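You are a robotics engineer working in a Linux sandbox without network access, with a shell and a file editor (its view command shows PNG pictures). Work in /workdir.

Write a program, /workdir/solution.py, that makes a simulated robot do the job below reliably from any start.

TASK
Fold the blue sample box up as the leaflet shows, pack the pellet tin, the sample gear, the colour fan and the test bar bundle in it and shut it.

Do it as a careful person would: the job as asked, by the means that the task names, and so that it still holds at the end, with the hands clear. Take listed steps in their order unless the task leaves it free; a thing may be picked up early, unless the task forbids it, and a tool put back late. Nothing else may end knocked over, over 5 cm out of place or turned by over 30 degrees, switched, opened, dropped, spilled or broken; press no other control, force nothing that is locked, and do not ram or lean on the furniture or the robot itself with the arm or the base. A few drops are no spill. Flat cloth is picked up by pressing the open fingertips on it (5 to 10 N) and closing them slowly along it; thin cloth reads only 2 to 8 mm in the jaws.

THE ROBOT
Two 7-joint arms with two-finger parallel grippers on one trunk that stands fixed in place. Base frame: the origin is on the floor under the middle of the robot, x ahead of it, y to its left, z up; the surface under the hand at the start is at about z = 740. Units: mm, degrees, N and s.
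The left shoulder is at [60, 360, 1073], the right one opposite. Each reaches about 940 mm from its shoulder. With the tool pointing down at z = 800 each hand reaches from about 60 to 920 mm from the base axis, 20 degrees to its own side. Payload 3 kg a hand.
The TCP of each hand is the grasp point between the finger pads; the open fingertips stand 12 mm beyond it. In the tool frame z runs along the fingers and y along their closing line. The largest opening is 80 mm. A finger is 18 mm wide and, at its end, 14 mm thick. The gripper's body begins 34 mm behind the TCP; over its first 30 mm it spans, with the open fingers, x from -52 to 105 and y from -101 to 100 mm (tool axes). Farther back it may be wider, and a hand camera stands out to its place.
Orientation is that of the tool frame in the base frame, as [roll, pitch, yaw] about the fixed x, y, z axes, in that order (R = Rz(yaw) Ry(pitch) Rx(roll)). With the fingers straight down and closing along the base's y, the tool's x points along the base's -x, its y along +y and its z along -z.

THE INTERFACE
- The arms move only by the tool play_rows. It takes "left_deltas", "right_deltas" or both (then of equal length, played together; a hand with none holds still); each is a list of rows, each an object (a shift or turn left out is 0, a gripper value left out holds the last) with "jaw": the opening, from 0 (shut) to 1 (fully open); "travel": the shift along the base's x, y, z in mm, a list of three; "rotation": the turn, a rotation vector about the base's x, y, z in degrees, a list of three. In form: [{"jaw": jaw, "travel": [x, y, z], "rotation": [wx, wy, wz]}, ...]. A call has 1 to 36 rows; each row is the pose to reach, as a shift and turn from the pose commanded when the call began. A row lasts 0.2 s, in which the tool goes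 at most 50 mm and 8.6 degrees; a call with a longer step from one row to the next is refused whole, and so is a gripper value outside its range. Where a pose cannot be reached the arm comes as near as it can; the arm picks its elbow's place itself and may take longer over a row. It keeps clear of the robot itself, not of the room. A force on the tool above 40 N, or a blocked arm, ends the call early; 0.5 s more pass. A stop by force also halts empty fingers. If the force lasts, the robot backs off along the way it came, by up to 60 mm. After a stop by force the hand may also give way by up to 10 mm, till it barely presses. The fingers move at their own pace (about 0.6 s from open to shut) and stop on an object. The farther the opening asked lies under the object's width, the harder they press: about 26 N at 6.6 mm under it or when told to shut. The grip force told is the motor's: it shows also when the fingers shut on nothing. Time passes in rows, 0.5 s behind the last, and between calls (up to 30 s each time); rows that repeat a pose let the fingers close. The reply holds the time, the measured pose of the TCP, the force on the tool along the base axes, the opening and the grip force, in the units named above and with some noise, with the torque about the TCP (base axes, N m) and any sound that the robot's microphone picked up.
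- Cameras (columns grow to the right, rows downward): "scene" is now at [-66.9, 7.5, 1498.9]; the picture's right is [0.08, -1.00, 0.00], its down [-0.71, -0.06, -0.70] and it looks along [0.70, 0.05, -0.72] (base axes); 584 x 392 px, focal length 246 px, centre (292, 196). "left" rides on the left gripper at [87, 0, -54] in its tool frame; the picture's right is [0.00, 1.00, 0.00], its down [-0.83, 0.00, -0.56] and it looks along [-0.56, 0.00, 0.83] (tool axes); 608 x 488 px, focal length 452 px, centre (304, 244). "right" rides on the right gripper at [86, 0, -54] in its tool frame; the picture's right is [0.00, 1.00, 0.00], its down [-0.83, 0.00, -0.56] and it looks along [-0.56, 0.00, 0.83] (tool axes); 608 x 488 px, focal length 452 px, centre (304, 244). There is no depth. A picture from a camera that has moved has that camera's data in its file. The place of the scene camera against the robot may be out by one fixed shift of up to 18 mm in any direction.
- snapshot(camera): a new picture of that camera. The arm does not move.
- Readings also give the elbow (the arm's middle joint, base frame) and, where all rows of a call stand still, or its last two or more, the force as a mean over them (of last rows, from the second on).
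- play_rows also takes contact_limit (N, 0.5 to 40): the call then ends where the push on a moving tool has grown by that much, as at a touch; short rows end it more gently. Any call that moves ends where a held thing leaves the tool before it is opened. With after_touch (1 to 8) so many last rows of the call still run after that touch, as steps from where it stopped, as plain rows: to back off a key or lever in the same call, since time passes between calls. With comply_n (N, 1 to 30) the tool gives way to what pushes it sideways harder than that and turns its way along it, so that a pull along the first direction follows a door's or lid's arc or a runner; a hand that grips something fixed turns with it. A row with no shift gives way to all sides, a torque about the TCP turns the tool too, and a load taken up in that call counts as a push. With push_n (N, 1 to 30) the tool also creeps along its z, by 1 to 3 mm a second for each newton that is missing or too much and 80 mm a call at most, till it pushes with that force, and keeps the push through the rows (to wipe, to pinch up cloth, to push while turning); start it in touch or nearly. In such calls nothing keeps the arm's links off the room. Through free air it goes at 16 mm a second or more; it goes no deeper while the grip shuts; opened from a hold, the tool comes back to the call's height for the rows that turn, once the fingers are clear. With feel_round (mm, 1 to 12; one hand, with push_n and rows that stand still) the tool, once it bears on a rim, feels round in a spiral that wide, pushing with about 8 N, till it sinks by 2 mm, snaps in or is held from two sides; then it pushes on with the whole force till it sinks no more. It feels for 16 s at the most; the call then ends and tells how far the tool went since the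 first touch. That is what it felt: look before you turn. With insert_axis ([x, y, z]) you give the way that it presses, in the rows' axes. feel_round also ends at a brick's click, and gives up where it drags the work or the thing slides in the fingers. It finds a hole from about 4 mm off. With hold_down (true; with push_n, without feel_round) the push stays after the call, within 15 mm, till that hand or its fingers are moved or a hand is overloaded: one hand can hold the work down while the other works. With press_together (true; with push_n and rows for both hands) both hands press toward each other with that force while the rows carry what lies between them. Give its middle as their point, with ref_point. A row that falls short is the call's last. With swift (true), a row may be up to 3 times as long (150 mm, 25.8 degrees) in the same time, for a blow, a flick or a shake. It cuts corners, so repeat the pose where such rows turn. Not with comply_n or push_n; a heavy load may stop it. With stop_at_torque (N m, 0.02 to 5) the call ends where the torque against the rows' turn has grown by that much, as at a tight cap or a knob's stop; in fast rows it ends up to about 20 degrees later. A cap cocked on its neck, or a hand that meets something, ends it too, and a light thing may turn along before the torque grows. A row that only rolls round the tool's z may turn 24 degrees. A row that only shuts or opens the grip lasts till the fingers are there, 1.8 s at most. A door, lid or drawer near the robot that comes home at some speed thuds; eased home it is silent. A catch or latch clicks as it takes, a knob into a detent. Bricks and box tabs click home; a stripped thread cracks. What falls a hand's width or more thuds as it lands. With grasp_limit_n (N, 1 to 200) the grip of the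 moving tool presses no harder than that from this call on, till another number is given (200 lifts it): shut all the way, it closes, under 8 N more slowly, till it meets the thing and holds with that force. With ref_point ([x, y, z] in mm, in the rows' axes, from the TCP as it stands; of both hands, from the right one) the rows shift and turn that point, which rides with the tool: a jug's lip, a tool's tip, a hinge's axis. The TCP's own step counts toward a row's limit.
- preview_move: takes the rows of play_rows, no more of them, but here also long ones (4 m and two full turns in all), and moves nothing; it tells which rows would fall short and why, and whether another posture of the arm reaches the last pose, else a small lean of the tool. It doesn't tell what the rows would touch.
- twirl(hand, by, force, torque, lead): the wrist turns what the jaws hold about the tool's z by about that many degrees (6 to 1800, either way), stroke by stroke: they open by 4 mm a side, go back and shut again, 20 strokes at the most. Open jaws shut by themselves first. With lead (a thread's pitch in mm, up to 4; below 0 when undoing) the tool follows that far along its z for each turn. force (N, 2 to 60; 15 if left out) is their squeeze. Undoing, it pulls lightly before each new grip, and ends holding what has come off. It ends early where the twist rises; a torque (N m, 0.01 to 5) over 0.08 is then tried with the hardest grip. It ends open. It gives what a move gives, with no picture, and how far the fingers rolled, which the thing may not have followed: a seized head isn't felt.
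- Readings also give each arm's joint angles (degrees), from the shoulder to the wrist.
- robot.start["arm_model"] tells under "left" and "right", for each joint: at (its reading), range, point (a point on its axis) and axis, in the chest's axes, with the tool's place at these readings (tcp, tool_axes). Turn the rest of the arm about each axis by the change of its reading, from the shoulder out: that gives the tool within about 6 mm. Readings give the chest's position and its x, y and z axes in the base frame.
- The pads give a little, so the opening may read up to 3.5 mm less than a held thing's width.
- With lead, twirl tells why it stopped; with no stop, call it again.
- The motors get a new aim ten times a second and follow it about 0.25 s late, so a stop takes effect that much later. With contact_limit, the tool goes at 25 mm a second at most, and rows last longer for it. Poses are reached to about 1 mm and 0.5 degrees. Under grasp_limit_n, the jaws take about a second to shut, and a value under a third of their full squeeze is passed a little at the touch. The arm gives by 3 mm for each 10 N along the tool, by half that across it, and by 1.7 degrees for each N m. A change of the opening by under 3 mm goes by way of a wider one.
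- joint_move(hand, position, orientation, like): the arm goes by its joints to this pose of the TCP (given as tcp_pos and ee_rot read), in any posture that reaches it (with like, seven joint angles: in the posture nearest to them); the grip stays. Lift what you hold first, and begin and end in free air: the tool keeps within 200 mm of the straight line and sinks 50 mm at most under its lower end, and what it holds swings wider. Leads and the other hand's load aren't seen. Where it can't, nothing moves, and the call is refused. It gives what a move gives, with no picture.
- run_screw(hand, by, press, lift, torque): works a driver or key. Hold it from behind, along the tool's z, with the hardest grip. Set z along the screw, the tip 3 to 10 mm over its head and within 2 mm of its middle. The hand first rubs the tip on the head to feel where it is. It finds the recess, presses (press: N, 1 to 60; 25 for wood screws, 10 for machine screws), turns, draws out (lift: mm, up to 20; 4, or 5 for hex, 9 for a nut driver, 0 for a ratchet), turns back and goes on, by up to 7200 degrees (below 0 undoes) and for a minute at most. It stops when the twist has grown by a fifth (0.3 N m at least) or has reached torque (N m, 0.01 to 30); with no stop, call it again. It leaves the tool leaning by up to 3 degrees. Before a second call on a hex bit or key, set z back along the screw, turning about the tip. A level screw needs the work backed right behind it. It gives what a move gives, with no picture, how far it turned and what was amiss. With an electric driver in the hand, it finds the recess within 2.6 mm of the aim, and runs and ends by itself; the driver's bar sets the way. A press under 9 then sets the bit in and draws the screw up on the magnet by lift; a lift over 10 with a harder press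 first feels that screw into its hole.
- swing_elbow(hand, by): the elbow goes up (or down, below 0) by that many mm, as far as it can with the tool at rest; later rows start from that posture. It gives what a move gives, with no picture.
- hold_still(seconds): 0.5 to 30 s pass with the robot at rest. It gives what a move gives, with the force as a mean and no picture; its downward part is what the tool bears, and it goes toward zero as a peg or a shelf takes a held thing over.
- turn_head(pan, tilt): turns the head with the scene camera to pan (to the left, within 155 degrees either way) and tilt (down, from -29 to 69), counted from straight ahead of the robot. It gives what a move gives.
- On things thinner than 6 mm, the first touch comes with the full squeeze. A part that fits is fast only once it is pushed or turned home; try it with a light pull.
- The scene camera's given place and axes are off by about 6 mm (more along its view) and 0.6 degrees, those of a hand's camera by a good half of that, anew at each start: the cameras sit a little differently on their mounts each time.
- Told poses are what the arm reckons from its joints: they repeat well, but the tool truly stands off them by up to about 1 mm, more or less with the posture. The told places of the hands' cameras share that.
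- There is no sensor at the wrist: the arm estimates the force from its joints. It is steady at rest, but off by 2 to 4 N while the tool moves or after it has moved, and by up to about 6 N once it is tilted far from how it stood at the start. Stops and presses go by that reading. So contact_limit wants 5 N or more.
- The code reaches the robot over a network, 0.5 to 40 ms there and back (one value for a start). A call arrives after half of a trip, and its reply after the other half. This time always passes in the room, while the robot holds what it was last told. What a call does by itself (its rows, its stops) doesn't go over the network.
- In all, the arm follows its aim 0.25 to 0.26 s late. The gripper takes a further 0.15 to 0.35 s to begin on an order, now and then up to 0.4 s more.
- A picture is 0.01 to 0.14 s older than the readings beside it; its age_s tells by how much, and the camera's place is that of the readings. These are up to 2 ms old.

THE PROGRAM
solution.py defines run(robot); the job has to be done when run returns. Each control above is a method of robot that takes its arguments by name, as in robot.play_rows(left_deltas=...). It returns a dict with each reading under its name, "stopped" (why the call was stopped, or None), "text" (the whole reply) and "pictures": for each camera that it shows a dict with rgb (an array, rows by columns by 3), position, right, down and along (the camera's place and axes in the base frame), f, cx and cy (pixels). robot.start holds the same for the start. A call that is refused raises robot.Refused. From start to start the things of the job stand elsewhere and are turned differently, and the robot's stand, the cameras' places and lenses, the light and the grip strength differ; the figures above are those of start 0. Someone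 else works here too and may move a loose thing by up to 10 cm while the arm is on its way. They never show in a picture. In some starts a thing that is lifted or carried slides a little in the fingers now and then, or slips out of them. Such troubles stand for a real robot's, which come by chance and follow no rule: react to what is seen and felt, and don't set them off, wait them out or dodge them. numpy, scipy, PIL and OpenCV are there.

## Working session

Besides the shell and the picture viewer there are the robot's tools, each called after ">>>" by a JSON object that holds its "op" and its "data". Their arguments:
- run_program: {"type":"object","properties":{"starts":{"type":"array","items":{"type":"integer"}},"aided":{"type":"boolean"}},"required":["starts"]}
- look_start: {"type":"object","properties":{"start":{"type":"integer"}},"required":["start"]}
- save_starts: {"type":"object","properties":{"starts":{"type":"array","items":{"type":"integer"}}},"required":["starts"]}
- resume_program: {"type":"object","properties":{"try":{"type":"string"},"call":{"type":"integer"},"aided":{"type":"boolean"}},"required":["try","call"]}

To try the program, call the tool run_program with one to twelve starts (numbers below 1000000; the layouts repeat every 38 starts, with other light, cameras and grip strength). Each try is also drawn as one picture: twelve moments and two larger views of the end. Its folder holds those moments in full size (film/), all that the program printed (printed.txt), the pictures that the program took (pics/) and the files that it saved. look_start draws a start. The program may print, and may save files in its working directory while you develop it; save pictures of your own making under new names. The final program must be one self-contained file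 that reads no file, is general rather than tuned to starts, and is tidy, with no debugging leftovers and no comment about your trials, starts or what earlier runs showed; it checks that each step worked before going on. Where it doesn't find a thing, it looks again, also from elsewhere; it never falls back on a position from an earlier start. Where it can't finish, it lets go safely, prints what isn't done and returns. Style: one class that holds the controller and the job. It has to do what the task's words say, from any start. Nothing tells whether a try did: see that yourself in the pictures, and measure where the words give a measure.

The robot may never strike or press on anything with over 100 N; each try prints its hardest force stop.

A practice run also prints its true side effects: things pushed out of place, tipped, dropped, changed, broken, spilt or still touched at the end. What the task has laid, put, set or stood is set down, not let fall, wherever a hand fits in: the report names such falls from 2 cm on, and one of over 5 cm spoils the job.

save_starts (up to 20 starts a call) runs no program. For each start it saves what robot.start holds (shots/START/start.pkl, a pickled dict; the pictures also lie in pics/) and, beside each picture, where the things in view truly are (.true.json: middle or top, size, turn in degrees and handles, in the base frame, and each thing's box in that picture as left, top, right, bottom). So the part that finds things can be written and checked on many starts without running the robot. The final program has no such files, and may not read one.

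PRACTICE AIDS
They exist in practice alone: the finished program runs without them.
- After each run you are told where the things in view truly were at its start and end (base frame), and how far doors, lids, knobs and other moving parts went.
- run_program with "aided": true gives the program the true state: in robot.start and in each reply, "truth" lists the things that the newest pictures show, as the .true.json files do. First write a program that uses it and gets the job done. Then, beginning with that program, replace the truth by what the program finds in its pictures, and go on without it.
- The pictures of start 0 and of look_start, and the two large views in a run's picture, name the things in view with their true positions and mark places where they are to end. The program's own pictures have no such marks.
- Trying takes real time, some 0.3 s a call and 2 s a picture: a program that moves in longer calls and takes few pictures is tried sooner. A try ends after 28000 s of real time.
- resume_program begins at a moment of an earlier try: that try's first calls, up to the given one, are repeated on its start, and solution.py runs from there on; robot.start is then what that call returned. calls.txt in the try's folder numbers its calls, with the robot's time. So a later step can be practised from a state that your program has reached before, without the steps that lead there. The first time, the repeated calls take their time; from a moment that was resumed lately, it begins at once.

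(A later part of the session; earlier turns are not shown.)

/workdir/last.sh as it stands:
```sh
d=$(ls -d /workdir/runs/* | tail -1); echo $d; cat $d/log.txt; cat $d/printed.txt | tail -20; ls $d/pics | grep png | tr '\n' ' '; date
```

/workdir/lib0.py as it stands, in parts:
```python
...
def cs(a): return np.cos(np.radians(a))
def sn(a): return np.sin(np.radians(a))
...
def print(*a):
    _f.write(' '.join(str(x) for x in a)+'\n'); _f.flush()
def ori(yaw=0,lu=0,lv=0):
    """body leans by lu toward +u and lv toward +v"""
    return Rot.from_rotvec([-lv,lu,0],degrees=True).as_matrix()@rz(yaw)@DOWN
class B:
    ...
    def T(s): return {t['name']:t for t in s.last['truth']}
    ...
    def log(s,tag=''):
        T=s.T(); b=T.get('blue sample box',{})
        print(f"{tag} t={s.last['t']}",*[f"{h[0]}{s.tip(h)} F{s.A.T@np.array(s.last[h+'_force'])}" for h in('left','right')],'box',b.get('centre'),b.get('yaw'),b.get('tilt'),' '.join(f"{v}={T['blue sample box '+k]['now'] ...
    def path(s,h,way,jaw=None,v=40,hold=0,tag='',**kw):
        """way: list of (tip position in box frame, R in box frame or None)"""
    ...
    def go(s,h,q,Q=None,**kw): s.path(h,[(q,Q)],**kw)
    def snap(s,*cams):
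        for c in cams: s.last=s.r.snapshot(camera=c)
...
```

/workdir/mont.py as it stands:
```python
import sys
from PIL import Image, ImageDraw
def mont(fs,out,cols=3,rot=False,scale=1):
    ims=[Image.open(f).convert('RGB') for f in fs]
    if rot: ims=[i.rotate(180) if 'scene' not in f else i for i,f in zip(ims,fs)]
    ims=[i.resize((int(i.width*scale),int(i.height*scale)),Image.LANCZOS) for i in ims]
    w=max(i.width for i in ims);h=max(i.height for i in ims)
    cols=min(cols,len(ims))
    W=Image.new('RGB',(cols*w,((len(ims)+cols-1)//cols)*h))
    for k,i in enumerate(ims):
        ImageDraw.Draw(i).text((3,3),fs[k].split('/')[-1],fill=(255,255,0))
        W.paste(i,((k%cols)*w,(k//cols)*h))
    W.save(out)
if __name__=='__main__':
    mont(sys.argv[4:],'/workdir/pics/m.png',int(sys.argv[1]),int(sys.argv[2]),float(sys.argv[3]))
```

>>> {"op": "run_program", "data": {"starts": [0], "aided": true}}

```text
start 0: the program ran to its end; ended at 75 s after 61 calls; force stops 2, the hardest at 40 N; side effects: sb box is still touched; picture: runs/004_start0/film.png
truly, at the start (base frame, mm): blue sample box middle [618.0, 35.0, 741.0], turned 16.0 degrees; pellet tin middle [589.0, -271.0, 749.0], turned -36.0 degrees; blue sample box inside top [617.0, 37.0, 743.0], turned 16.0 degrees; sample gear middle [726.0, -230.0, 748.0], turned 174.0 degrees; colour fan middle [639.0, 438.0, 748.0], turned -140.0 degrees; test bar bundle middle [752.0, 361.0, 748.0], turned -43.0 degrees; blue sample box lid middle [558.0, 246.0, 741.0], turned to 0.0 degrees (shut 90.0, open 0.0); blue sample box inner wall middle [664.0, -128.0, 741.0], turned to 0.0 degrees (shut 90.0, open 0.0); blue sample box wall top middle [657.0, -100.0, 741.0], turned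 to -0.0 degrees (shut 90.0, open 0.0); blue sample box left front ear middle [536.0, -105.0, 741.0], turned to -0.0 degrees (shut 90.0, open 0.0); blue sample box lid flap middle [530.0, 345.0, 741.0], turned to 0.0 degrees (shut 90.0, open 0.0); blue sample box front wall middle [649.0, -73.0, 741.0], turned to -0.0 degrees (shut 90.0, open 0.0); blue sample box right lid wing middle [660.0, 279.0, 741.0], turned to 0.0 degrees (shut 90.0, open 0.0); blue sample box left lid wing middle [454.0, 220.0, 741.0], turned to 0.0 degrees (shut 90.0, open 0.0); blue sample box back wall middle [587.0, 143.0, 741.0], turned to -0.0 degrees (shut 90.0, open 0.0); blue sample box right back ear middle [700.0, 175.0, 741.0], turned to 0.0 degrees (shut 90.0, open 0.0)
truly, at the end (base frame, mm): blue sample box middle [620.0, 36.0, 741.0], turned 16.0 degrees; pellet tin middle [589.0, -271.0, 749.0], turned -36.0 degrees; blue sample box inside top [619.0, 38.0, 743.0], turned 16.0 degrees; colour fan middle [639.0, 438.0, 748.0], turned -140.0 degrees; test bar bundle middle [752.0, 361.0, 748.0], turned -43.0 degrees; blue sample box left side middle [507.0, 4.0, 742.0], turned to 0.0 degrees (shut 90.0, open 0.0); blue sample box back wall middle [589.0, 144.0, 741.0], turned to 0.0 degrees (shut 90.0, open 0.0); blue sample box right side middle [732.0, 69.0, 742.0], turned to 0.0 degrees (shut 90.0, open 0.0); blue sample box left front ear middle [538.0, -104.0, 742.0], turned to -0.0 degrees (shut 90.0, open 0.0); blue sample box left back ear middle [476.0, 111.0, 742.0], turned to 0.0 degrees (shut 90.0, open 0.0); blue sample box lid middle [559.0, 247.0, 741.0], turned to -0.0 degrees (shut 90.0, open 0.0); blue sample box front wall middle [651.0, -72.0, 741.0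], turned to -0.0 degrees (shut 90.0, open 0.0); blue sample box right lid wing middle [661.0, 280.0, 741.0], turned to 0.0 degrees (shut 90.0, open 0.0); blue sample box wall top middle [659.0, -100.0, 741.0], turned to -0.0 degrees (shut 90.0, open 0.0); blue sample box inner wall middle [667.0, -127.0, 741.0], turned to 0.0 degrees (shut 90.0, open 0.0); blue sample box left lid wing middle [455.0, 220.0, 741.0], turned to -0.0 degrees (shut 90.0, open 0.0)
truly, parts that move: blue sample box lid turns from 90 (shut) to 0 (open) degrees: 0 at the start, 0 to 0 on the way, -0 at the end; blue sample box inner wall turns from 90 (shut) to 0 (open) degrees: 0 at the start, 0 to 0 on the way, 0 at the end; blue sample box wall top turns from 90 (shut) to 0 (open) degrees: -0 at the start, -0 to -0 on the way, -0 at the end; blue sample box left front ear turns from 90 (shut) to 0 (open) degrees: -0 at the start, -0 to -0 on the way, -0 at the end; blue sample box lid flap turns from 90 (shut) to 0 (open) degrees: 0 at the start, 0 to 0 on the way, 0 at the end; blue sample box front wall turns from 90 (shut) to 0 (open) degrees: -0 at the start, -0 to -0 on the way, -0 at the end; blue sample box right lid wing turns from 90 (shut) to 0 (open) degrees: 0 at the start, 0 to 0 on the way, 0 at the end; blue sample box left lid wing turns from 90 (shut) to 0 (open) degrees: 0 at the start, 0 to 0 on the way, -0 at the end
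```

```bash
cd /workdir; ./last.sh
```

```text
/workdir/runs/004_start0
 t=1.8 l[  3.2 233.8 288.7] F[-0.1  0.8  1.1] r[  -0.1 -279.7   80.3] F[ 0.1 -0.5  1.7] box [618.0, 35.0, 741.0] 16.0 0  
 t=3.9 l[-0.  -0.2 80.4] F[-1.1  0.5  1.4] r[  -0.3 -279.9   80.2] F[-0.1 -1.6  0. ] box [618.0, 35.0, 741.0] 16.0 0  
[23.2, 35.8, 7.6, 104.7, -6.9, 40.4, 50.6]
def def right hand would fall short: row 2 (row 2: the arm would meet the other arm; short by 93.0 mm and 0.0 degrees; no clear posture reaches the last pose from here) ['stopped', 'text', 'right hand would fall short', 'truth', 'pictures']
def def20 right hand would fall short: row 2 (row 2: the arm would meet the other arm; short by 35.0 mm and 0.0 degrees; no clear posture reaches the last pose from here; it does with the tool turned by [29.0, 8.0, 0.0] degrees about the base axes) 
def out right hand would fall short: row 2 (row 2: the arm would meet the other arm; short by 93.0 mm and 0.0 degrees; no clear posture reaches the last pose from here) 
def out10 right hand would fall short: row 2 (row 2: the arm would meet the other arm; short by 70.0 mm and 0.0 degrees; no clear posture reaches the last pose from here; it does with the tool turned by [26.0, -14.0, -4.0] degrees about the base axes) 
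def in45 every row is in reach 
def in30 right hand would fall short: row 2 (row 2: the arm would meet the other arm; short by 23.0 mm and 0.0 degrees; no clear posture reaches the last pose from here; it does with the tool turned by [14.0, 4.0, 0.0] degrees about the base axes) 
 t=7.0 l[-0.2  0.2 80. ] F[-1.9  0.6  2.9] r[  -0.3 -280.1   80.1] F[ 0.  -0.9  1.4] box [618.0, 35.0, 741.0] 16.0 0  
[8.3, 38.2, 23.6, 104.6, -22.2, 41.7, -29.8]
out def right hand would fall short: row 2 (row 2: the arm would meet the other arm; short by 93.0 mm and 0.0 degrees; no clear posture reaches the last pose from here) ['stopped', 'text', 'right hand would fall short', 'truth', 'pictures']
out def20 right hand would fall short: row 2 (row 2: the arm would meet the other arm; short by 35.0 mm and 0.0 degrees; no clear posture reaches the last pose from here; it does with the tool turned by [29.0, 8.0, 0.0] degrees about the base axes) 
out out right hand would fall short: row 2 (row 2: the arm would meet the other arm; short by 93.0 mm and 0.0 degrees; no clear posture reaches the last pose from here) 
out out10 right hand would fall short: row 2 (row 2: the arm would meet the other arm; short by 82.0 mm and 0.0 degrees; no clear posture reaches the last pose from here; it does with the tool turned by [29.0, 8.0, 0.0] degrees about the base axes) 
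out in45 every row is in reach 
out in30 right hand would fall short: row 2 (row 2: the arm would meet the other arm; short by 12.0 mm and 0.0 degrees; no clear posture reaches the last pose from here; it does with the tool turned by [14.0, 4.0, 0.0] degrees about the base axes) 
 t=10.2 l[ 0.1  0.3 80.2] F[-2.   0.7  0.5] r[  -0.2 -280.1   80.1] F[-1. -1.  1.] box [618.0, 35.0, 741.0] 16.0 0  
[24.1, 35.5, 6.5, 105.2, -5.9, 39.7, 50.2]
def def right hand would fall short: row 2 (row 2: the arm would meet the other arm; short by 93.0 mm and 0.0 degrees; no clear posture reaches the last pose from here) ['stopped', 'text', 'right hand would fall short', 'truth', 'pictures']
def def20 right hand would fall short: row 2 (row 2: the arm would meet the other arm; short by 35.0 mm and 0.0 degrees; no clear posture reaches the last pose from here; it does with the tool turned by [29.0, 8.0, 0.0] degrees about the base axes) 
def out right hand would fall short: row 2 (row 2: the arm would meet the other arm; short by 93.0 mm and 0.0 degrees; no clear posture reaches the last pose from here) 
def out10 right hand would fall short: row 2 (row 2: the arm would meet the other arm; short by 70.0 mm and 0.0 degrees; no clear posture reaches the last pose from here; it does with the tool turned by [26.0, -14.0, -4.0] degrees about the base axes) 
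def in45 every row is in reach 
def in30 right hand would fall short: row 2 (row 2: the arm would meet the other arm; short by 23.0 mm and 0.0 degrees; no clear posture reaches the last pose from here; it does with the tool turned by [14.0, 4.0, 0.0] degrees about the base axes) 
 t=13.5 l[ 0.2 -0.  79.7] F[-1.8  2.2  2.3] r[  -0.2 -280.1   80.1] F[-0.6 -0.7  0.3] box [618.0, 35.0, 741.0] 16.0 0  
[-10.7, 41.7, 42.1, 115.8, 71.1, 10.5, 54.4]
in45 def right hand would fall short: row 2 (row 2: the arm would meet the other arm; short by 23.0 mm and 0.0 degrees; no clear posture reaches the last pose from here; it does with the tool turned by [13.0, -7.0, 0.0] degrees about the base axes) ['stopped', 'text', 'right hand would fall short', 'truth', 'pictures']
in45 def20 every row is in reach 
in45 out right hand would fall short: row 2 (row 2: the arm would meet the other arm; short by 23.0 mm and 0.0 degrees; no clear posture reaches the last pose from here; it does with the tool turned by [14.0, 4.0, 0.0] degrees about the base axes) 
in45 out10 every row is in reach 
in45 in45 every row is in reach 
in45 in30 every row is in reach 
 t=15.0 l[50.2 50.1 30.5] F[-2.2  1.6  0.9] r[  -0.5 -280.6   80.1] F[-0.3 -1.3  1. ] box [618.0, 35.0, 741.0] 16.0 0  
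 t=17.1 l[50.6 49.   7.5] F[-2.8  0.9 16.4] r[  -0.7 -280.2   80.4] F[-0.1 -1.1  1.1] box [618.0, 35.0, 741.0] 16.0 0  
 t=19.3 l[50.6 49.   7.5] F[-3.3  0.  16.4] r[-160.4  -40.1   60.2] F[-0.4 -1.7  0.7] box [618.0, 35.0, 741.0] 16.0 0  
 t=20.6 l[50.7 49.2  7.8] F[-1.5  0.6  1.5] r[-159.6  -40.2    0.4] F[0.1 0.4 0.8] box [618.0, 36.0, 741.0] 16.0 0  stopped in row 2 (right hand): the force on the tool passed its limit at 40 N (the readings are from after the stop); the commanded pose is now the measured one stops so far: 1, the hardest at 40 N stopped in row 2 (right hand): the force on the tool passed its limit at 40 N (the readings are from after the stop); the commanded pose is now the measured one
 t=21.6 l[50.5 49.   7.9] F[-1.7  1.1  1.8] r[-155.2  -39.5    0.2] F[-1.2 -0.8  0.3] box [618.0, 35.0, 741.0] 16.0 0  stopped in row 3 (right hand): the force on the tool passed its limit at 40 N (the readings are from after the stop); the commanded pose is now the measured one stops so far: 2, the hardest at 40 N stopped in row 3 (right hand): the force on the tool passed its limit at 40 N (the readings are from after the stop); the commanded pose is now the measured one
 t=22.8 l[50.6 49.   7.9] F[-1.5  0.6  1.5] r[-151.1  -40.6    0.3] F[-0.3 -0.2  1.1] box [618.0, 35.0, 741.0] 16.0 0   stops so far: 2, the hardest at 40 N
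 t=23.9 l[50.6 49.   7.9] F[-2.   1.2  2.5] r[-149.7  -39.4    0.4] F[-0.6 -1.8  0.7] box [619.0, 36.0, 741.0] 16.0 0   stops so far: 2, the hardest at 40 N
5 t=24.6 l[50.6 49.1  7.9] F[-2.4  1.2  1.4] r[-150.1  -39.7    4. ] F[-0.6 -0.4 -1.1] box [619.0, 36.0, 741.0] 16.0 0   stops so far: 2, the hardest at 40 N
10 t=25.4 l[50.6 49.   7.9] F[-2.4  1.   1.6] r[-150.1  -39.7    8.4] F[-1.9  0.   1.6] box [619.0, 36.0, 741.0] 16.0 0   stops so far: 2, the hardest at 40 N
20 t=26.3 l[50.6 49.   7.9] F[-2.4  1.3  1.1] r[-147.5  -40.    17.1] F[-0.7 -1.3 -0.2] box [619.0, 36.0, 741.0] 16.0 0   stops so far: 2, the hardest at 40 N
30 t=27.3 l[50.6 49.   7.9] F[-2.   1.   1.4] r[-143.9  -40.4   24. ] F[-0.1 -0.3 -0.2] box [619.0, 36.0, 741.0] 16.0 0   stops so far: 2, the hardest at 40 N
45 t=28.4 l[50.6 49.   7.9] F[-1.3  0.3  1.8] r[-136.2  -40.    34.1] F[-0.5 -0.2 -1.6] box [619.0, 36.0, 741.0] 16.0 0   stops so far: 2, the hardest at 40 N
60 t=29.6 l[50.6 49.   7.9] F[-2.1  0.8  2. ] r[-125.2  -39.9   41.5] F[-0.5 -1.2  0.4] box [619.0, 36.0, 741.0] 16.0 0   stops so far: 2, the hardest at 40 N
75 t=30.7 l[50.6 49.   7.9] F[-2.8  1.3  1.9] r[-113.4  -39.6   46.3] F[-0.2  0.6  0.6] box [619.0, 36.0, 741.0] 16.0 0   stops so far: 2, the hardest at 40 N
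90 t=31.8 l[50.5 49.1  8. ] F[-2.8  1.3  1.7] r[-100.9  -40.    47.6] F[-0.7  0.1  0.5] box [619.0, 36.0, 741.0] 16.0 0   stops so far: 2, the hardest at 40 N
 t=33.8 l[50.5 49.   7.9] F[-1.   1.2  2.3] r[-159.7  -40.    34.9] F[-0.1 -1.   0.6] box [619.0, 36.0, 741.0] 16.0 0   stops so far: 2, the hardest at 40 N
 t=34.7 l[50.6 49.   7.9] F[-1.1  0.6  1.6] r[-160.3  -39.9   20.1] F[-0.9 -0.7  0.7] box [620.0, 36.0, 741.0] 16.0 0   stops so far: 2, the hardest at 40 N
 t=38.4 l[50.6 49.   7.9] F[-1.5  0.6  1.6] r[-160.3  -40.    20.2] F[-0.5 -0.9  0.5] box [620.0, 36.0, 741.0] 16.0 0   stops so far: 2, the hardest at 40 N
push t=41.7 l[50.6 49.   7.9] F[-2.5  0.3  1.8] r[-100.1  -39.9   34.8] F[-0.  -1.1  0. ] box [620.0, 36.0, 741.0] 16.0 0   stops so far: 2, the hardest at 40 N
 t=44.1 l[50.6 49.   7.9] F[-2.1  2.   1.5] r[-160.2  -39.7   29.7] F[-0.  -1.2 -0.7] box [620.0, 36.0, 741.0] 16.0 0   stops so far: 2, the hardest at 40 N
push t=47.6 l[50.6 49.   7.9] F[-1.6  1.4  1.6] r[-89.4 -40.1  35. ] F[-0.7 -0.7  0.1] box [620.0, 36.0, 741.0] 16.0 0   stops so far: 2, the hardest at 40 N
 t=50.1 l[50.6 49.   7.9] F[-2.1  0.5  1.2] r[-159.9  -40.1   30.3] F[ 0.3 -0.2  0. ] box [620.0, 36.0, 741.0] 16.0 0   stops so far: 2, the hardest at 40 N
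push t=54.1 l[50.6 49.   7.9] F[-1.9  1.2  2.1] r[-79.9 -40.1  34.9] F[-1.  -1.1  0. ] box [620.0, 36.0, 741.0] 16.0 0   stops so far: 2, the hardest at 40 N
 t=56.8 l[50.6 49.   7.9] F[-2.6  2.1  2.2] r[-159.8  -40.1   30.1] F[-0.2 -0.6  0.7] box [620.0, 36.0, 741.0] 16.0 0   stops so far: 2, the hardest at 40 N
push t=61.2 l[50.6 49.   7.9] F[-2.5  1.7  1.8] r[-70.2 -40.   35.3] F[-0.3 -1.   0. ] box [620.0, 36.0, 741.0] 16.0 0   stops so far: 2, the hardest at 40 N
 t=64.1 l[50.6 49.   7.9] F[-1.8  0.5  1.3] r[-160.   -39.8   30.1] F[-0.9 -0.9 -0.6] box [620.0, 36.0, 741.0] 16.0 0   stops so far: 2, the hardest at 40 N
 t=74.7 l[50.6 49.   7.9] F[-2.   0.8  1.8] r[-160.1  -39.9   30.1] F[-0.2 -0.8 -0.3] box [620.0, 36.0, 741.0] 16.0 0   stops so far: 2, the hardest at 40 N
57.205700159072876
000_left.png 000_right.png 000_scene.png 037_right.png 038_left.png 054_right.png 055_left.png 056_scene.png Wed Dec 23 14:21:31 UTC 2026
```

```bash
cd /workdir; sed -i "s/'left joints','right joints'/'left joints','right joints','stops so','stopped'/" lib0.py; cat lib0.py > solution.py; cat >> solution.py <<'E'
def run(robot):
    b=B(robot); t0=time.time()
    b.go('left',[40,50,30],ori(90,0,30),jaw=.3)
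    b.go('left',[40,50,0],v=3,hold=2)
    b.go('right',[-158,-40,20],ori(0,0,0),jaw=0)
    b.go('right',[-158,-40,1],v=4)
    for u in (-152,-150): b.go('right',[u,-40,1],hold=2,v=2)
    for a in (5,10,20,30,45,60,75,90):
        b.go('right',[-91.5-9-50*cs(a),-40,1+47*sn(a)],v=5,tag=a)
    b.go('right',[-160,-40,35],v=10)
    b.go('right',[-160,-40,20],v=10)
    b.snap('right','left','scene')
    b.last=robot.hold_still(seconds=3);b.log()
    for u in (-100,-90,-80,-70):
        b.path('right',[([-130,-40,25],None),([u,-40,35],None)],v=6,hold=2,tag='push')
        b.go('right',[-160,-40,30],v=10,hold=2)
    b.last=robot.hold_still(seconds=10);b.log()
    print(time.time()-t0)
E
```

```text
(no output)
```

>>> {"op": "run_program", "data": {"starts": [0], "aided": true}}

```text
start 0: the program ran to its end; ended at 64 s after 29 calls; force stops 0; side effects: sb box is still touched; picture: runs/005_start0/film.png
truly, at the start (base frame, mm): blue sample box middle [618.0, 35.0, 741.0], turned 16.0 degrees; pellet tin middle [589.0, -271.0, 749.0], turned -36.0 degrees; blue sample box inside top [617.0, 37.0, 743.0], turned 16.0 degrees; sample gear middle [726.0, -230.0, 748.0], turned 174.0 degrees; colour fan middle [639.0, 438.0, 748.0], turned -140.0 degrees; test bar bundle middle [752.0, 361.0, 748.0], turned -43.0 degrees; blue sample box lid middle [558.0, 246.0, 741.0], turned to 0.0 degrees (shut 90.0, open 0.0); blue sample box inner wall middle [664.0, -128.0, 741.0], turned to 0.0 degrees (shut 90.0, open 0.0); blue sample box wall top middle [657.0, -100.0, 741.0], turned to -0.0 degrees (shut 90.0, open 0.0); blue sample box left front ear middle [536.0, -105.0, 741.0], turned to -0.0 degrees (shut 90.0, open 0.0); blue sample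 box lid flap middle [530.0, 345.0, 741.0], turned to 0.0 degrees (shut 90.0, open 0.0); blue sample box front wall middle [649.0, -73.0, 741.0], turned to -0.0 degrees (shut 90.0, open 0.0); blue sample box right lid wing middle [660.0, 279.0, 741.0], turned to 0.0 degrees (shut 90.0, open 0.0); blue sample box left lid wing middle [454.0, 220.0, 741.0], turned to 0.0 degrees (shut 90.0, open 0.0); blue sample box back wall middle [587.0, 143.0, 741.0], turned to -0.0 degrees (shut 90.0, open 0.0); blue sample box right back ear middle [700.0, 175.0, 741.0], turned to 0.0 degrees (shut 90.0, open 0.0)
truly, at the end (base frame, mm): blue sample box middle [619.0, 35.0, 741.0], turned 16.0 degrees; pellet tin middle [589.0, -271.0, 749.0], turned -36.0 degrees; blue sample box inside top [619.0, 37.0, 743.0], turned 16.0 degrees; colour fan middle [639.0, 438.0, 748.0], turned -140.0 degrees; test bar bundle middle [752.0, 361.0, 748.0], turned -43.0 degrees; blue sample box back wall middle [588.0, 143.0, 741.0], turned to 0.1 degrees (shut 90.0, open 0.0); blue sample box left side middle [506.0, 3.0, 742.0], turned to 1.0 degrees (shut 90.0, open 0.0); blue sample box left front ear middle [537.0, -105.0, 742.0], turned to -0.0 degrees (shut 90.0, open 0.0); blue sample box right side middle [732.0, 67.0, 742.0], turned to 0.1 degrees (shut 90.0, open 0.0); blue sample box left back ear middle [476.0, 111.0, 742.0], turned to 0.0 degrees (shut 90.0, open 0.0); blue sample box lid middle [559.0, 246.0, 742.0], turned to -0.1 degrees (shut 90.0, open 0.0); blue sample box front wall middle [650.0, -73.0, 742.0], turned to -0.0 degrees (shut 90.0, open 0.0); blue sample box right lid wing middle [661.0, 279.0, 742.0], turned to 0.0 degrees (shut 90.0, open 0.0); blue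 sample box wall top middle [658.0, -100.0, 742.0], turned to -0.0 degrees (shut 90.0, open 0.0); blue sample box inner wall middle [665.0, -128.0, 742.0], turned to -0.0 degrees (shut 90.0, open 0.0); blue sample box left lid wing middle [455.0, 220.0, 742.0], turned to -0.0 degrees (shut 90.0, open 0.0)
truly, parts that move: blue sample box lid turns from 90 (shut) to 0 (open) degrees: 0 at the start, -0.1 to 0 on the way, -0.1 at the end; blue sample box inner wall turns from 90 (shut) to 0 (open) degrees: 0 at the start, 0 to 0 on the way, -0 at the end; blue sample box wall top turns from 90 (shut) to 0 (open) degrees: -0 at the start, -0 to -0 on the way, -0 at the end; blue sample box left front ear turns from 90 (shut) to 0 (open) degrees: -0 at the start, -0 to -0 on the way, -0 at the end; blue sample box lid flap turns from 90 (shut) to 0 (open) degrees: 0 at the start, 0 to 0 on the way, 0 at the end; blue sample box front wall turns from 90 (shut) to 0 (open) degrees: -0 at the start, -0 to -0 on the way, -0 at the end; blue sample box right lid wing turns from 90 (shut) to 0 (open) degrees: 0 at the start, 0 to 0 on the way, 0 at the end; blue sample box left lid wing turns from 90 (shut) to 0 (open) degrees: 0 at the start, 0 to 0 on the way, -0 at the end
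```

```bash
cd /workdir; ./last.sh
```

```text
/workdir/runs/005_start0
 t=3.5 l[40.2 49.9 30.2] F[-0.4  1.2  1.1] r[ -70.4 -210.   280.1] F[-0.  -0.4  0.1] box [618.0, 35.0, 741.0] 16.0 0  
 t=6.4 l[40.1 49.9  7.2] F[-5.   2.6 17.5] r[ -70.8 -209.8  280.4] F[-0.5 -1.3  1.1] box [618.0, 35.0, 741.0] 16.0 0  
 t=8.8 l[40.2 49.9  7.2] F[-6.   3.  18.2] r[-158.7  -40.2   20.4] F[-0.2 -1.1  0.6] box [618.0, 35.0, 741.0] 16.0 0  
 t=10.3 l[40.2 49.9  7.2] F[-6.2  3.1 17.9] r[-158.2  -40.1    1.1] F[-1.5 -1.3  1.5] box [618.0, 35.0, 741.0] 16.0 0  
 t=12.0 l[40.3 49.8  7.2] F[-5.9  2.6 17.6] r[-152.4  -40.3    1.7] F[-0.9 -0.6 -0.4] box [618.0, 35.0, 741.0] 16.0 0  
 t=13.2 l[40.5 49.8  7.2] F[-4.9  1.8 17.1] r[-151.2  -39.9    0.8] F[-4.2 -1.4 -0.6] box [618.0, 35.0, 741.0] 16.0 0  
5 t=13.9 l[40.6 49.7  7.2] F[-4.5  1.5 16.6] r[-149.9  -40.1    4.9] F[ 0.4 -0.2 -0.3] box [619.0, 35.0, 741.0] 16.0 0 LS=1 
10 t=14.7 l[40.6 49.7  7.3] F[-4.5  1.6 17. ] r[-150.   -40.     9.4] F[ 0.2 -0.8  1.8] box [619.0, 35.0, 741.0] 16.0 0 LS=1 
20 t=15.6 l[40.6 49.7  7.3] F[-4.3  1.8 16.7] r[-147.8  -39.5   17. ] F[-0.9 -1.2  1.3] box [619.0, 35.0, 741.0] 16.0 0 LS=1 
30 t=16.5 l[40.6 49.7  7.3] F[-4.4  1.9 16.8] r[-144.5  -40.2   24.5] F[-0.3 -0.3  0.1] box [619.0, 35.0, 741.0] 16.0 0 LS=1 
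45 t=17.7 l[40.6 49.7  7.3] F[-4.3  2.1 17. ] r[-136.6  -40.5   34.5] F[-0.4 -0.3 -0.4] box [619.0, 35.0, 741.0] 16.0 0 LS=1 
60 t=18.8 l[40.6 49.7  7.3] F[-4.1  2.  16. ] r[-125.7  -39.9   42. ] F[-0.4 -0.6  0.6] box [619.0, 35.0, 741.0] 16.0 0 LS=1 
75 t=20.0 l[40.6 49.7  7.3] F[-4.   1.9 16. ] r[-114.1  -39.6   47. ] F[-0.2 -0.   0.4] box [619.0, 35.0, 741.0] 16.0 0 LS=1 
90 t=21.1 l[40.6 49.7  7.3] F[-4.1  2.  15.3] r[-100.1  -39.8   48.5] F[-1.1 -0.8 -0.9] box [619.0, 35.0, 741.0] 16.0 0 LS=1 
 t=23.1 l[40.6 49.6  7.3] F[-4.   1.6 16.5] r[-160.3  -40.9   35.3] F[-0.5 -0.8  0.6] box [619.0, 35.0, 741.0] 16.0 0 LS=1 
 t=24.0 l[40.7 49.6  7.3] F[-4.7  2.1 17.7] r[-160.4  -40.2   20.3] F[-1.4 -1.8 -0.3] box [619.0, 35.0, 741.0] 16.0 0 LS=1 
 t=27.6 l[40.7 49.6  7.3] F[-4.4  1.8 16.7] r[-160.3  -40.3   20.4] F[-0.9 -1.3  0. ] box [619.0, 35.0, 741.0] 16.0 0 LS=1 
push t=31.0 l[40.7 49.6  7.3] F[-4.8  2.2 16.5] r[-100.4  -39.7   35.5] F[0.1 0.4 0.6] box [619.0, 35.0, 741.0] 16.0 0 LS=1 
 t=33.3 l[40.8 49.6  7.3] F[-4.4  2.6 16.9] r[-160.2  -39.6   30.6] F[-0.5 -0.8  1. ] box [619.0, 35.0, 741.0] 16.0 0 LS=1 
push t=36.9 l[40.8 49.6  7.3] F[-3.9  1.9 16.6] r[-91.2 -40.5  35.5] F[-0.7 -0.4  1. ] box [619.0, 35.0, 741.0] 16.0 0 LS=1 
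 t=39.4 l[40.8 49.6  7.3] F[-4.3  1.4 16. ] r[-160.   -39.7   30.2] F[ 0.4 -1.1  0.3] box [619.0, 35.0, 741.0] 16.0 0 LS=1 
push t=43.4 l[40.8 49.6  7.3] F[-4.   2.  16.2] r[-80.4 -39.9  35. ] F[-0.9 -1.6 -0.3] box [619.0, 35.0, 741.0] 16.0 0 LS=1 
 t=46.1 l[40.8 49.6  7.3] F[-4.   2.7 16.2] r[-159.8  -40.2   30.6] F[ 0.4 -0.1  0.1] box [619.0, 35.0, 741.0] 16.0 0 LS=1 
push t=50.4 l[40.8 49.6  7.3] F[-4.1  2.  15.7] r[-70.3 -40.   34.9] F[ 0.1 -0.4  0.2] box [619.0, 35.0, 741.0] 16.0 0 LS=1 
 t=53.4 l[40.8 49.6  7.3] F[-4.2  1.6 16.3] r[-160.7  -39.8   30.7] F[-0.7  0.1  1.2] box [619.0, 35.0, 741.0] 16.0 0 LS=1 
 t=63.9 l[40.9 49.4  7.3] F[-4.3  1.7 16.2] r[-160.7  -39.9   30.7] F[-1.6 -0.5  0.5] box [619.0, 35.0, 741.0] 16.0 0 LS=1 
52.739866971969604
000_left.png 000_right.png 000_scene.png 021_right.png 022_left.png 023_scene.png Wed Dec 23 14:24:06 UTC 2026
```

```bash
cd /workdir; sed -i "s/\['now'\]:.0f/['now']:.1f/" lib0.py; cat lib0.py > solution.py; cat >> solution.py <<'E'
def run(robot):
    b=B(robot); t0=time.time()
    b.go('left',[-20,60,215],ori(90,0,56),jaw=1)
    b.go('right',[-20,-50,300],ori(90,0,0),jaw=.3)
    b.snap('left')
    b.go('right',[-20,-50,300],ori(90,0,0),jaw=0,hold=5)
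    b.snap('left')
    b.go('right',[-20,-220,230],ori(90,0,0),jaw=1)
    b.snap('left')
    b.go('right',[-20,-220,230],ori(0,0,0),jaw=1)
    b.snap('left')
    b.go('right',[-20,-90,300],ori(0,0,0),jaw=1)
    b.snap('left')
    b.go('right',[-20,-420,150],ori(0,0,0),jaw=1)
    b.snap('left')
    b.go('left',[40,50,30],ori(90,0,30),jaw=.3)
    b.go('left',[40,50,-2],v=3,hold=2)
    for u in (-149,-148,-147):
        b.go('right',[-158,20,20],ori(0,0,0),jaw=0)
        b.go('right',[-158,20,1],v=4)
        b.go('right',[u,20,1],hold=2,v=2)
        for z in (2,3,4,6,8,10): b.go('right',[u+z*z/102,20,z],hold=2)
    print(time.time()-t0)
E
```

```text
(no output)
```

>>> {"op": "run_program", "data": {"starts": [0], "aided": true}}

```text
start 0: the program ran to its end; ended at 58 s after 42 calls; force stops 0; side effects: sb box is still touched; picture: runs/006_start0/film.png
truly, at the start (base frame, mm): blue sample box middle [618.0, 35.0, 741.0], turned 16.0 degrees; pellet tin middle [589.0, -271.0, 749.0], turned -36.0 degrees; blue sample box inside top [617.0, 37.0, 743.0], turned 16.0 degrees; sample gear middle [726.0, -230.0, 748.0], turned 174.0 degrees; colour fan middle [639.0, 438.0, 748.0], turned -140.0 degrees; test bar bundle middle [752.0, 361.0, 748.0], turned -43.0 degrees; blue sample box lid middle [558.0, 246.0, 741.0], turned to 0.0 degrees (shut 90.0, open 0.0); blue sample box inner wall middle [664.0, -128.0, 741.0], turned to 0.0 degrees (shut 90.0, open 0.0); blue sample box wall top middle [657.0, -100.0, 741.0], turned to -0.0 degrees (shut 90.0, open 0.0); blue sample box left front ear middle [536.0, -105.0, 741.0], turned to -0.0 degrees (shut 90.0, open 0.0); blue sample box lid flap middle [530.0, 345.0, 741.0],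 turned to 0.0 degrees (shut 90.0, open 0.0); blue sample box front wall middle [649.0, -73.0, 741.0], turned to -0.0 degrees (shut 90.0, open 0.0); blue sample box right lid wing middle [660.0, 279.0, 741.0], turned to 0.0 degrees (shut 90.0, open 0.0); blue sample box left lid wing middle [454.0, 220.0, 741.0], turned to 0.0 degrees (shut 90.0, open 0.0); blue sample box back wall middle [587.0, 143.0, 741.0], turned to -0.0 degrees (shut 90.0, open 0.0); blue sample box right back ear middle [700.0, 175.0, 741.0], turned to 0.0 degrees (shut 90.0, open 0.0)
truly, at the end (base frame, mm): blue sample box middle [620.0, 36.0, 741.0], turned 16.0 degrees; pellet tin middle [589.0, -271.0, 749.0], turned -36.0 degrees; blue sample box inside top [620.0, 37.0, 743.0], turned 16.0 degrees; sample gear middle [726.0, -230.0, 748.0], turned 174.0 degrees; colour fan middle [639.0, 438.0, 748.0], turned -140.0 degrees; test bar bundle middle [752.0, 361.0, 748.0], turned -43.0 degrees; blue sample box left side middle [507.0, 3.0, 742.0], turned to 1.3 degrees (shut 90.0, open 0.0); blue sample box back wall middle [589.0, 144.0, 741.0], turned to 0.1 degrees (shut 90.0, open 0.0); blue sample box right side middle [733.0, 68.0, 742.0], turned to 0.1 degrees (shut 90.0, open 0.0); blue sample box right back ear middle [702.0, 175.0, 742.0], turned to 0.1 degrees (shut 90.0, open 0.0); blue sample box left back ear middle [477.0, 111.0, 742.0], turned to 0.0 degrees (shut 90.0, open 0.0); blue sample box left front ear middle [538.0, -105.0, 742.0], turned to -0.0 degrees (shut 90.0, open 0.0); blue sample box lid middle [560.0, 246.0, 742.0], turned to -0.1 degrees (shut 90.0, open 0.0); blue sample box front wall middle [651.0, -72.0, 742.0], turned to -0.0 degrees (shut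 90.0, open 0.0); blue sample box right lid wing middle [662.0, 279.0, 742.0], turned to 0.0 degrees (shut 90.0, open 0.0); blue sample box right front ear middle [763.0, -41.0, 742.0], turned to -0.0 degrees (shut 90.0, open 0.0)
truly, parts that move: blue sample box lid turns from 90 (shut) to 0 (open) degrees: 0 at the start, -0.1 to 0 on the way, -0.1 at the end; blue sample box inner wall turns from 90 (shut) to 0 (open) degrees: 0 at the start, 0 to 0 on the way, 0 at the end; blue sample box wall top turns from 90 (shut) to 0 (open) degrees: -0 at the start, -0 to -0 on the way, -0 at the end; blue sample box left front ear turns from 90 (shut) to 0 (open) degrees: -0 at the start, -0 to -0 on the way, -0 at the end; blue sample box lid flap turns from 90 (shut) to 0 (open) degrees: 0 at the start, 0 to 0 on the way, 0 at the end; blue sample box front wall turns from 90 (shut) to 0 (open) degrees: -0 at the start, -0 to -0 on the way, -0 at the end; blue sample box right lid wing turns from 90 (shut) to 0 (open) degrees: 0 at the start, 0 to 0 on the way, 0 at the end; blue sample box left lid wing turns from 90 (shut) to 0 (open) degrees: 0 at the start, 0 to 0 on the way, 0 at the end
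```

```bash
cd /workdir; ./last.sh; python3 mont.py 3 1 1 $(ls runs/006*/pics/*left.png | tail -6)
```

```text
/workdir/runs/006_start0
 t=3.6 l[-20.7  59.9 214.6] F[-0.9  2.7  3. ] r[ -70.5 -209.8  280.2] F[-0.1 -0.4  0.4] box [618.0, 35.0, 741.0] 16.0 0  
 t=6.9 l[-20.2  60.  214.7] F[-1.9  3.1  4.1] r[-20.2 -50.7 300.3] F[-0.1 -0.8  0.3] box [618.0, 35.0, 741.0] 16.0 0  
 t=9.1 l[-20.2  59.7 214.6] F[-2.1  3.2  3.3] r[-20.1 -50.5 300.4] F[-0.5 -0.9  0.3] box [618.0, 35.0, 741.0] 16.0 0  
 t=10.7 l[-20.4  59.8 214.7] F[-2.   2.9  2.5] r[ -20.1 -220.2  230.6] F[-0.8 -0.6  0.5] box [618.0, 35.0, 741.0] 16.0 0  
 t=13.7 l[-20.3  59.7 214.7] F[-1.6  1.5  3. ] r[ -19.9 -220.4  230. ] F[ 1.4 -1.7 -0.3] box [618.0, 35.0, 741.0] 16.0 0  
 t=15.1 l[-20.3  59.4 214.6] F[-2.2  2.4  1.9] r[-19.8 -90.8 300.1] F[-1.4 -2.1  0.2] box [618.0, 35.0, 741.0] 16.0 0  
 t=17.6 l[-20.5  59.9 214.8] F[-2.   2.2  2.4] r[ -20.  -419.7  150.3] F[0.5 0.1 0.8] box [618.0, 35.0, 741.0] 16.0 0  
 t=19.2 l[40.1 49.9 30.2] F[-2.1  0.9  2.1] r[ -20.2 -420.   150.4] F[-0.8 -1.7  1.1] box [618.0, 35.0, 741.0] 16.0 0  
 t=22.4 l[40.1 49.4  7.4] F[-7.3  4.4 21.1] r[ -20.4 -420.   150.4] F[-0.5 -0.2  0.1] box [618.0, 35.0, 741.0] 16.0 0  
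 t=25.3 l[40.3 49.3  7.4] F[-6.   1.8 20.2] r[-158.1   19.5   19.7] F[-1.3 -0.4  1.7] box [618.0, 35.0, 741.0] 16.0 0  
 t=26.9 l[40.3 49.3  7.4] F[-7.6  3.5 21.1] r[-158.2   19.4    1.7] F[ 0.2 -0.5  0.5] box [618.0, 35.0, 741.0] 16.0 0  
 t=28.8 l[40.6 49.3  7.3] F[-5.1  2.1 20. ] r[-150.6   20.     1.3] F[-3.7  0.1  0.3] box [619.0, 35.0, 741.0] 16.0 0  
 t=29.9 l[40.6 49.3  7.3] F[-4.9  2.1 20.1] r[-150.4   19.8    1.8] F[-3.  -0.4 -0.4] box [619.0, 35.0, 741.0] 16.0 0  
 t=31.1 l[40.8 49.2  7.3] F[-5.   2.3 19.9] r[-150.3   19.5    2.1] F[-2.9  0.   0.5] box [619.0, 35.0, 741.0] 16.0 0  
 t=32.2 l[40.8 49.2  7.3] F[-5.4  2.4 20. ] r[-148.7   19.2    4.4] F[-1.1 -0.8 -0.1] box [619.0, 35.0, 741.0] 16.0 0  
 t=33.4 l[40.8 49.2  7.3] F[-5.   2.6 20.2] r[-149.1   19.6    6.2] F[-0.8 -1.1  0.6] box [619.0, 35.0, 741.0] 16.0 0  
 t=34.5 l[40.9 49.2  7.3] F[-4.6  2.5 20. ] r[-148.4   19.6    8.4] F[ 0.1 -0.3  1.9] box [619.0, 35.0, 741.0] 16.0 0  
 t=35.6 l[40.9 49.2  7.3] F[-4.7  2.  19.9] r[-148.3   20.    10.4] F[-0.1 -0.9 -0.4] box [619.0, 35.0, 741.0] 16.0 0  
 t=36.4 l[40.9 49.2  7.3] F[-4.7  2.4 19.3] r[-157.8   19.8   19.9] F[-0.8 -1.2  1.6] box [619.0, 35.0, 741.0] 16.0 0  
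 t=37.9 l[40.9 49.2  7.3] F[-4.8  2.7 20. ] r[-158.3   19.7    1.1] F[ 0.5 -0.   0.9] box [619.0, 35.0, 741.0] 16.0 0  
 t=40.1 l[41.  49.2  7.3] F[-4.4  2.  19. ] r[-150.2   19.6    0.8] F[-3.9 -1.8  0.3] box [619.0, 35.0, 741.0] 16.0 0  
 t=41.2 l[41.5 49.2  7.4] F[-4.4  1.7 19. ] r[-150.1   19.6    1. ] F[-4.4 -1.9 -0.5] box [619.0, 35.0, 741.0] 16.0 0  
 t=42.4 l[41.6 49.2  7.5] F[-3.9  1.9 19.1] r[-149.9   19.5    2.1] F[-4.1 -2.  -1.5] box [619.0, 35.0, 741.0] 16.0 0 LS=1.5 
 t=43.5 l[41.6 49.2  7.5] F[-3.8  2.4 18.8] r[-149.9   19.4    2.9] F[-4.4 -2.2 -2.2] box [619.0, 35.0, 741.0] 16.0 0 LS=2.5 
 t=44.6 l[41.7 49.2  7.5] F[-3.9  2.5 18.8] r[-147.9   20.1    6.1] F[-1.1 -0.6  0.9] box [619.0, 35.0, 741.0] 16.0 0 LS=1.3 
 t=45.8 l[41.7 49.2  7.5] F[-3.7  2.5 19. ] r[-147.1   20.1    8.3] F[-0.8 -0.5 -0.6] box [619.0, 35.0, 741.0] 16.0 0 LS=1.3 
 t=46.9 l[41.7 49.2  7.5] F[-3.6  2.2 18.8] r[-147.4   20.1   10.6] F[ 0.5 -1.3 -0.7] box [619.0, 35.0, 741.0] 16.0 0 LS=1.3 
 t=47.7 l[41.7 49.2  7.5] F[-3.   2.5 18.8] r[-157.8   19.8   20. ] F[-0.6 -1.  -0.2] box [619.0, 35.0, 741.0] 16.0 0 LS=1.3 
 t=49.2 l[41.7 49.2  7.5] F[-3.9  1.2 19.2] r[-158.2   20.1    1.2] F[-1.  -1.1  1.4] box [619.0, 35.0, 741.0] 16.0 0 LS=1.3 
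 t=51.4 l[41.8 49.2  7.5] F[-2.9  1.4 19. ] r[-149.7   19.8    0.1] F[-7.4 -0.8 -0.2] box [620.0, 35.0, 741.0] 16.0 0  
 t=52.5 l[42.2 49.2  7.5] F[-2.4  1.5 18.8] r[-149.3   19.8    1.1] F[-7.2 -1.8 -0.5] box [620.0, 36.0, 741.0] 16.0 0 LS=1.1 
 t=53.6 l[42.3 49.3  7.5] F[-2.3  1.  19. ] r[-149.2   20.     2.4] F[-4.4 -0.1  0.2] box [620.0, 36.0, 741.0] 16.0 0 LS=2.5 
 t=54.8 l[42.3 49.3  7.5] F[-2.3  1.2 19. ] r[-149.3   19.7    3.7] F[-4.2 -0.5 -0.5] box [620.0, 36.0, 741.0] 16.0 0 LS=1.9 
 t=55.9 l[42.4 49.3  7.5] F[-2.4  1.5 19.1] r[-146.4   20.1    5.8] F[-1.  -1.4  1.4] box [620.0, 36.0, 741.0] 16.0 0 LS=1.3 
 t=57.1 l[42.4 49.3  7.5] F[-2.2  1.8 19.4] r[-146.7   20.4    8.2] F[-1.  -0.1  0.7] box [620.0, 36.0, 741.0] 16.0 0 LS=1.3 
 t=58.2 l[42.4 49.3  7.5] F[-2.1  1.5 19.4] r[-146.1   20.    10.4] F[-0.1  0.1 -0.7] box [620.0, 36.0, 741.0] 16.0 0 LS=1.3 
42.59131383895874
000_left.png 000_right.png 000_scene.png 004_left.png 006_left.png 008_left.png 011_left.png 013_left.png 015_left.png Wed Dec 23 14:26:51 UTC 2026
```

View /workdir/pics/m.png

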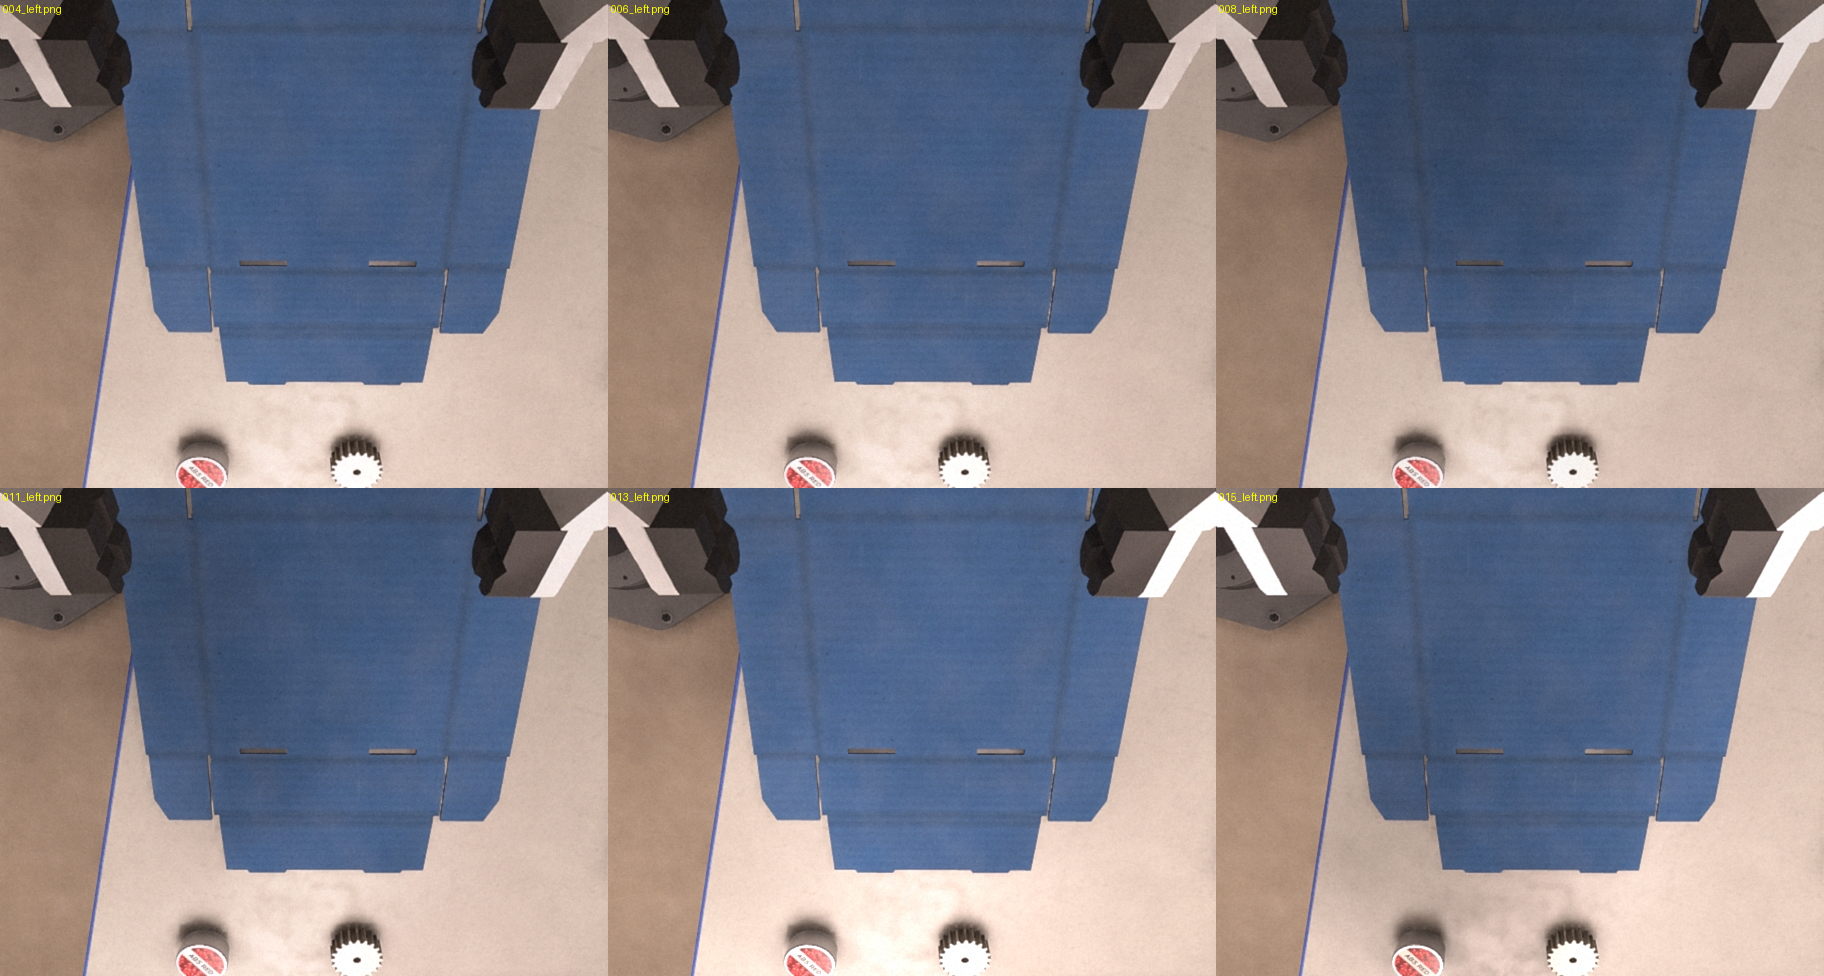

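```bash
cd /workdir; cat lib0.py > solution.py; cat >> solution.py <<'E'
def run(robot):
    b=B(robot); t0=time.time()
    b.go('left',[-20,60,300],ori(-90,0,56),jaw=1)
    b.go('right',[-20,-30,240],ori(90,0,0),jaw=.3)
    b.snap('left')
    b.go('right',[-20,-220,200],ori(90,0,0),jaw=0)
    b.snap('left')
    b.go('right',[-20,-220,200],ori(0,0,0),jaw=1)
    b.snap('left')
    b.go('right',[-20,-80,240],ori(0,0,0),jaw=1)
    b.snap('left')
    b.go('right',[-20,-300,150],ori(0,0,0),jaw=1)
    b.go('left',[40,50,200],ori(0,0,0),jaw=.3)
    b.go('left',[40,50,30],ori(90,0,30),jaw=.3)
    b.go('left',[40,50,-3],v=3,hold=2)
    for d,v in ((5,3),(5,8),(8,8),(8,15)):
        b.go('right',[-158,0,20],ori(0,0,0),jaw=0)
        b.go('right',[-158,0,.7],v=4)
        b.go('right',[-151+d,0,.7],hold=1,v=2)
        b.path('right',[([-100.5-(50.5-d)*cs(a),0,.7+48*sn(a)],None) for a in (10,20,30)],v=v+1)
        if b.T()['blue sample box left side']['now']>15:break
    for a in (45,60,75,90):
        b.go('right',[-91.5-9-47*cs(a),0,1+45*sn(a)],v=5,tag=a)
    b.go('right',[-160,0,35],v=10)
    b.last=robot.hold_still(seconds=3);b.log()
    for u in (-100,-90,-80,-70):
        b.path('right',[([-130,0,25],None),([u,0,35],None)],v=6,hold=2,tag='push')
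        b.go('right',[-160,0,30],v=10,hold=2)
    b.last=robot.hold_still(seconds=10);b.log()
    print(time.time()-t0)
E
```

```text
(no output)
```

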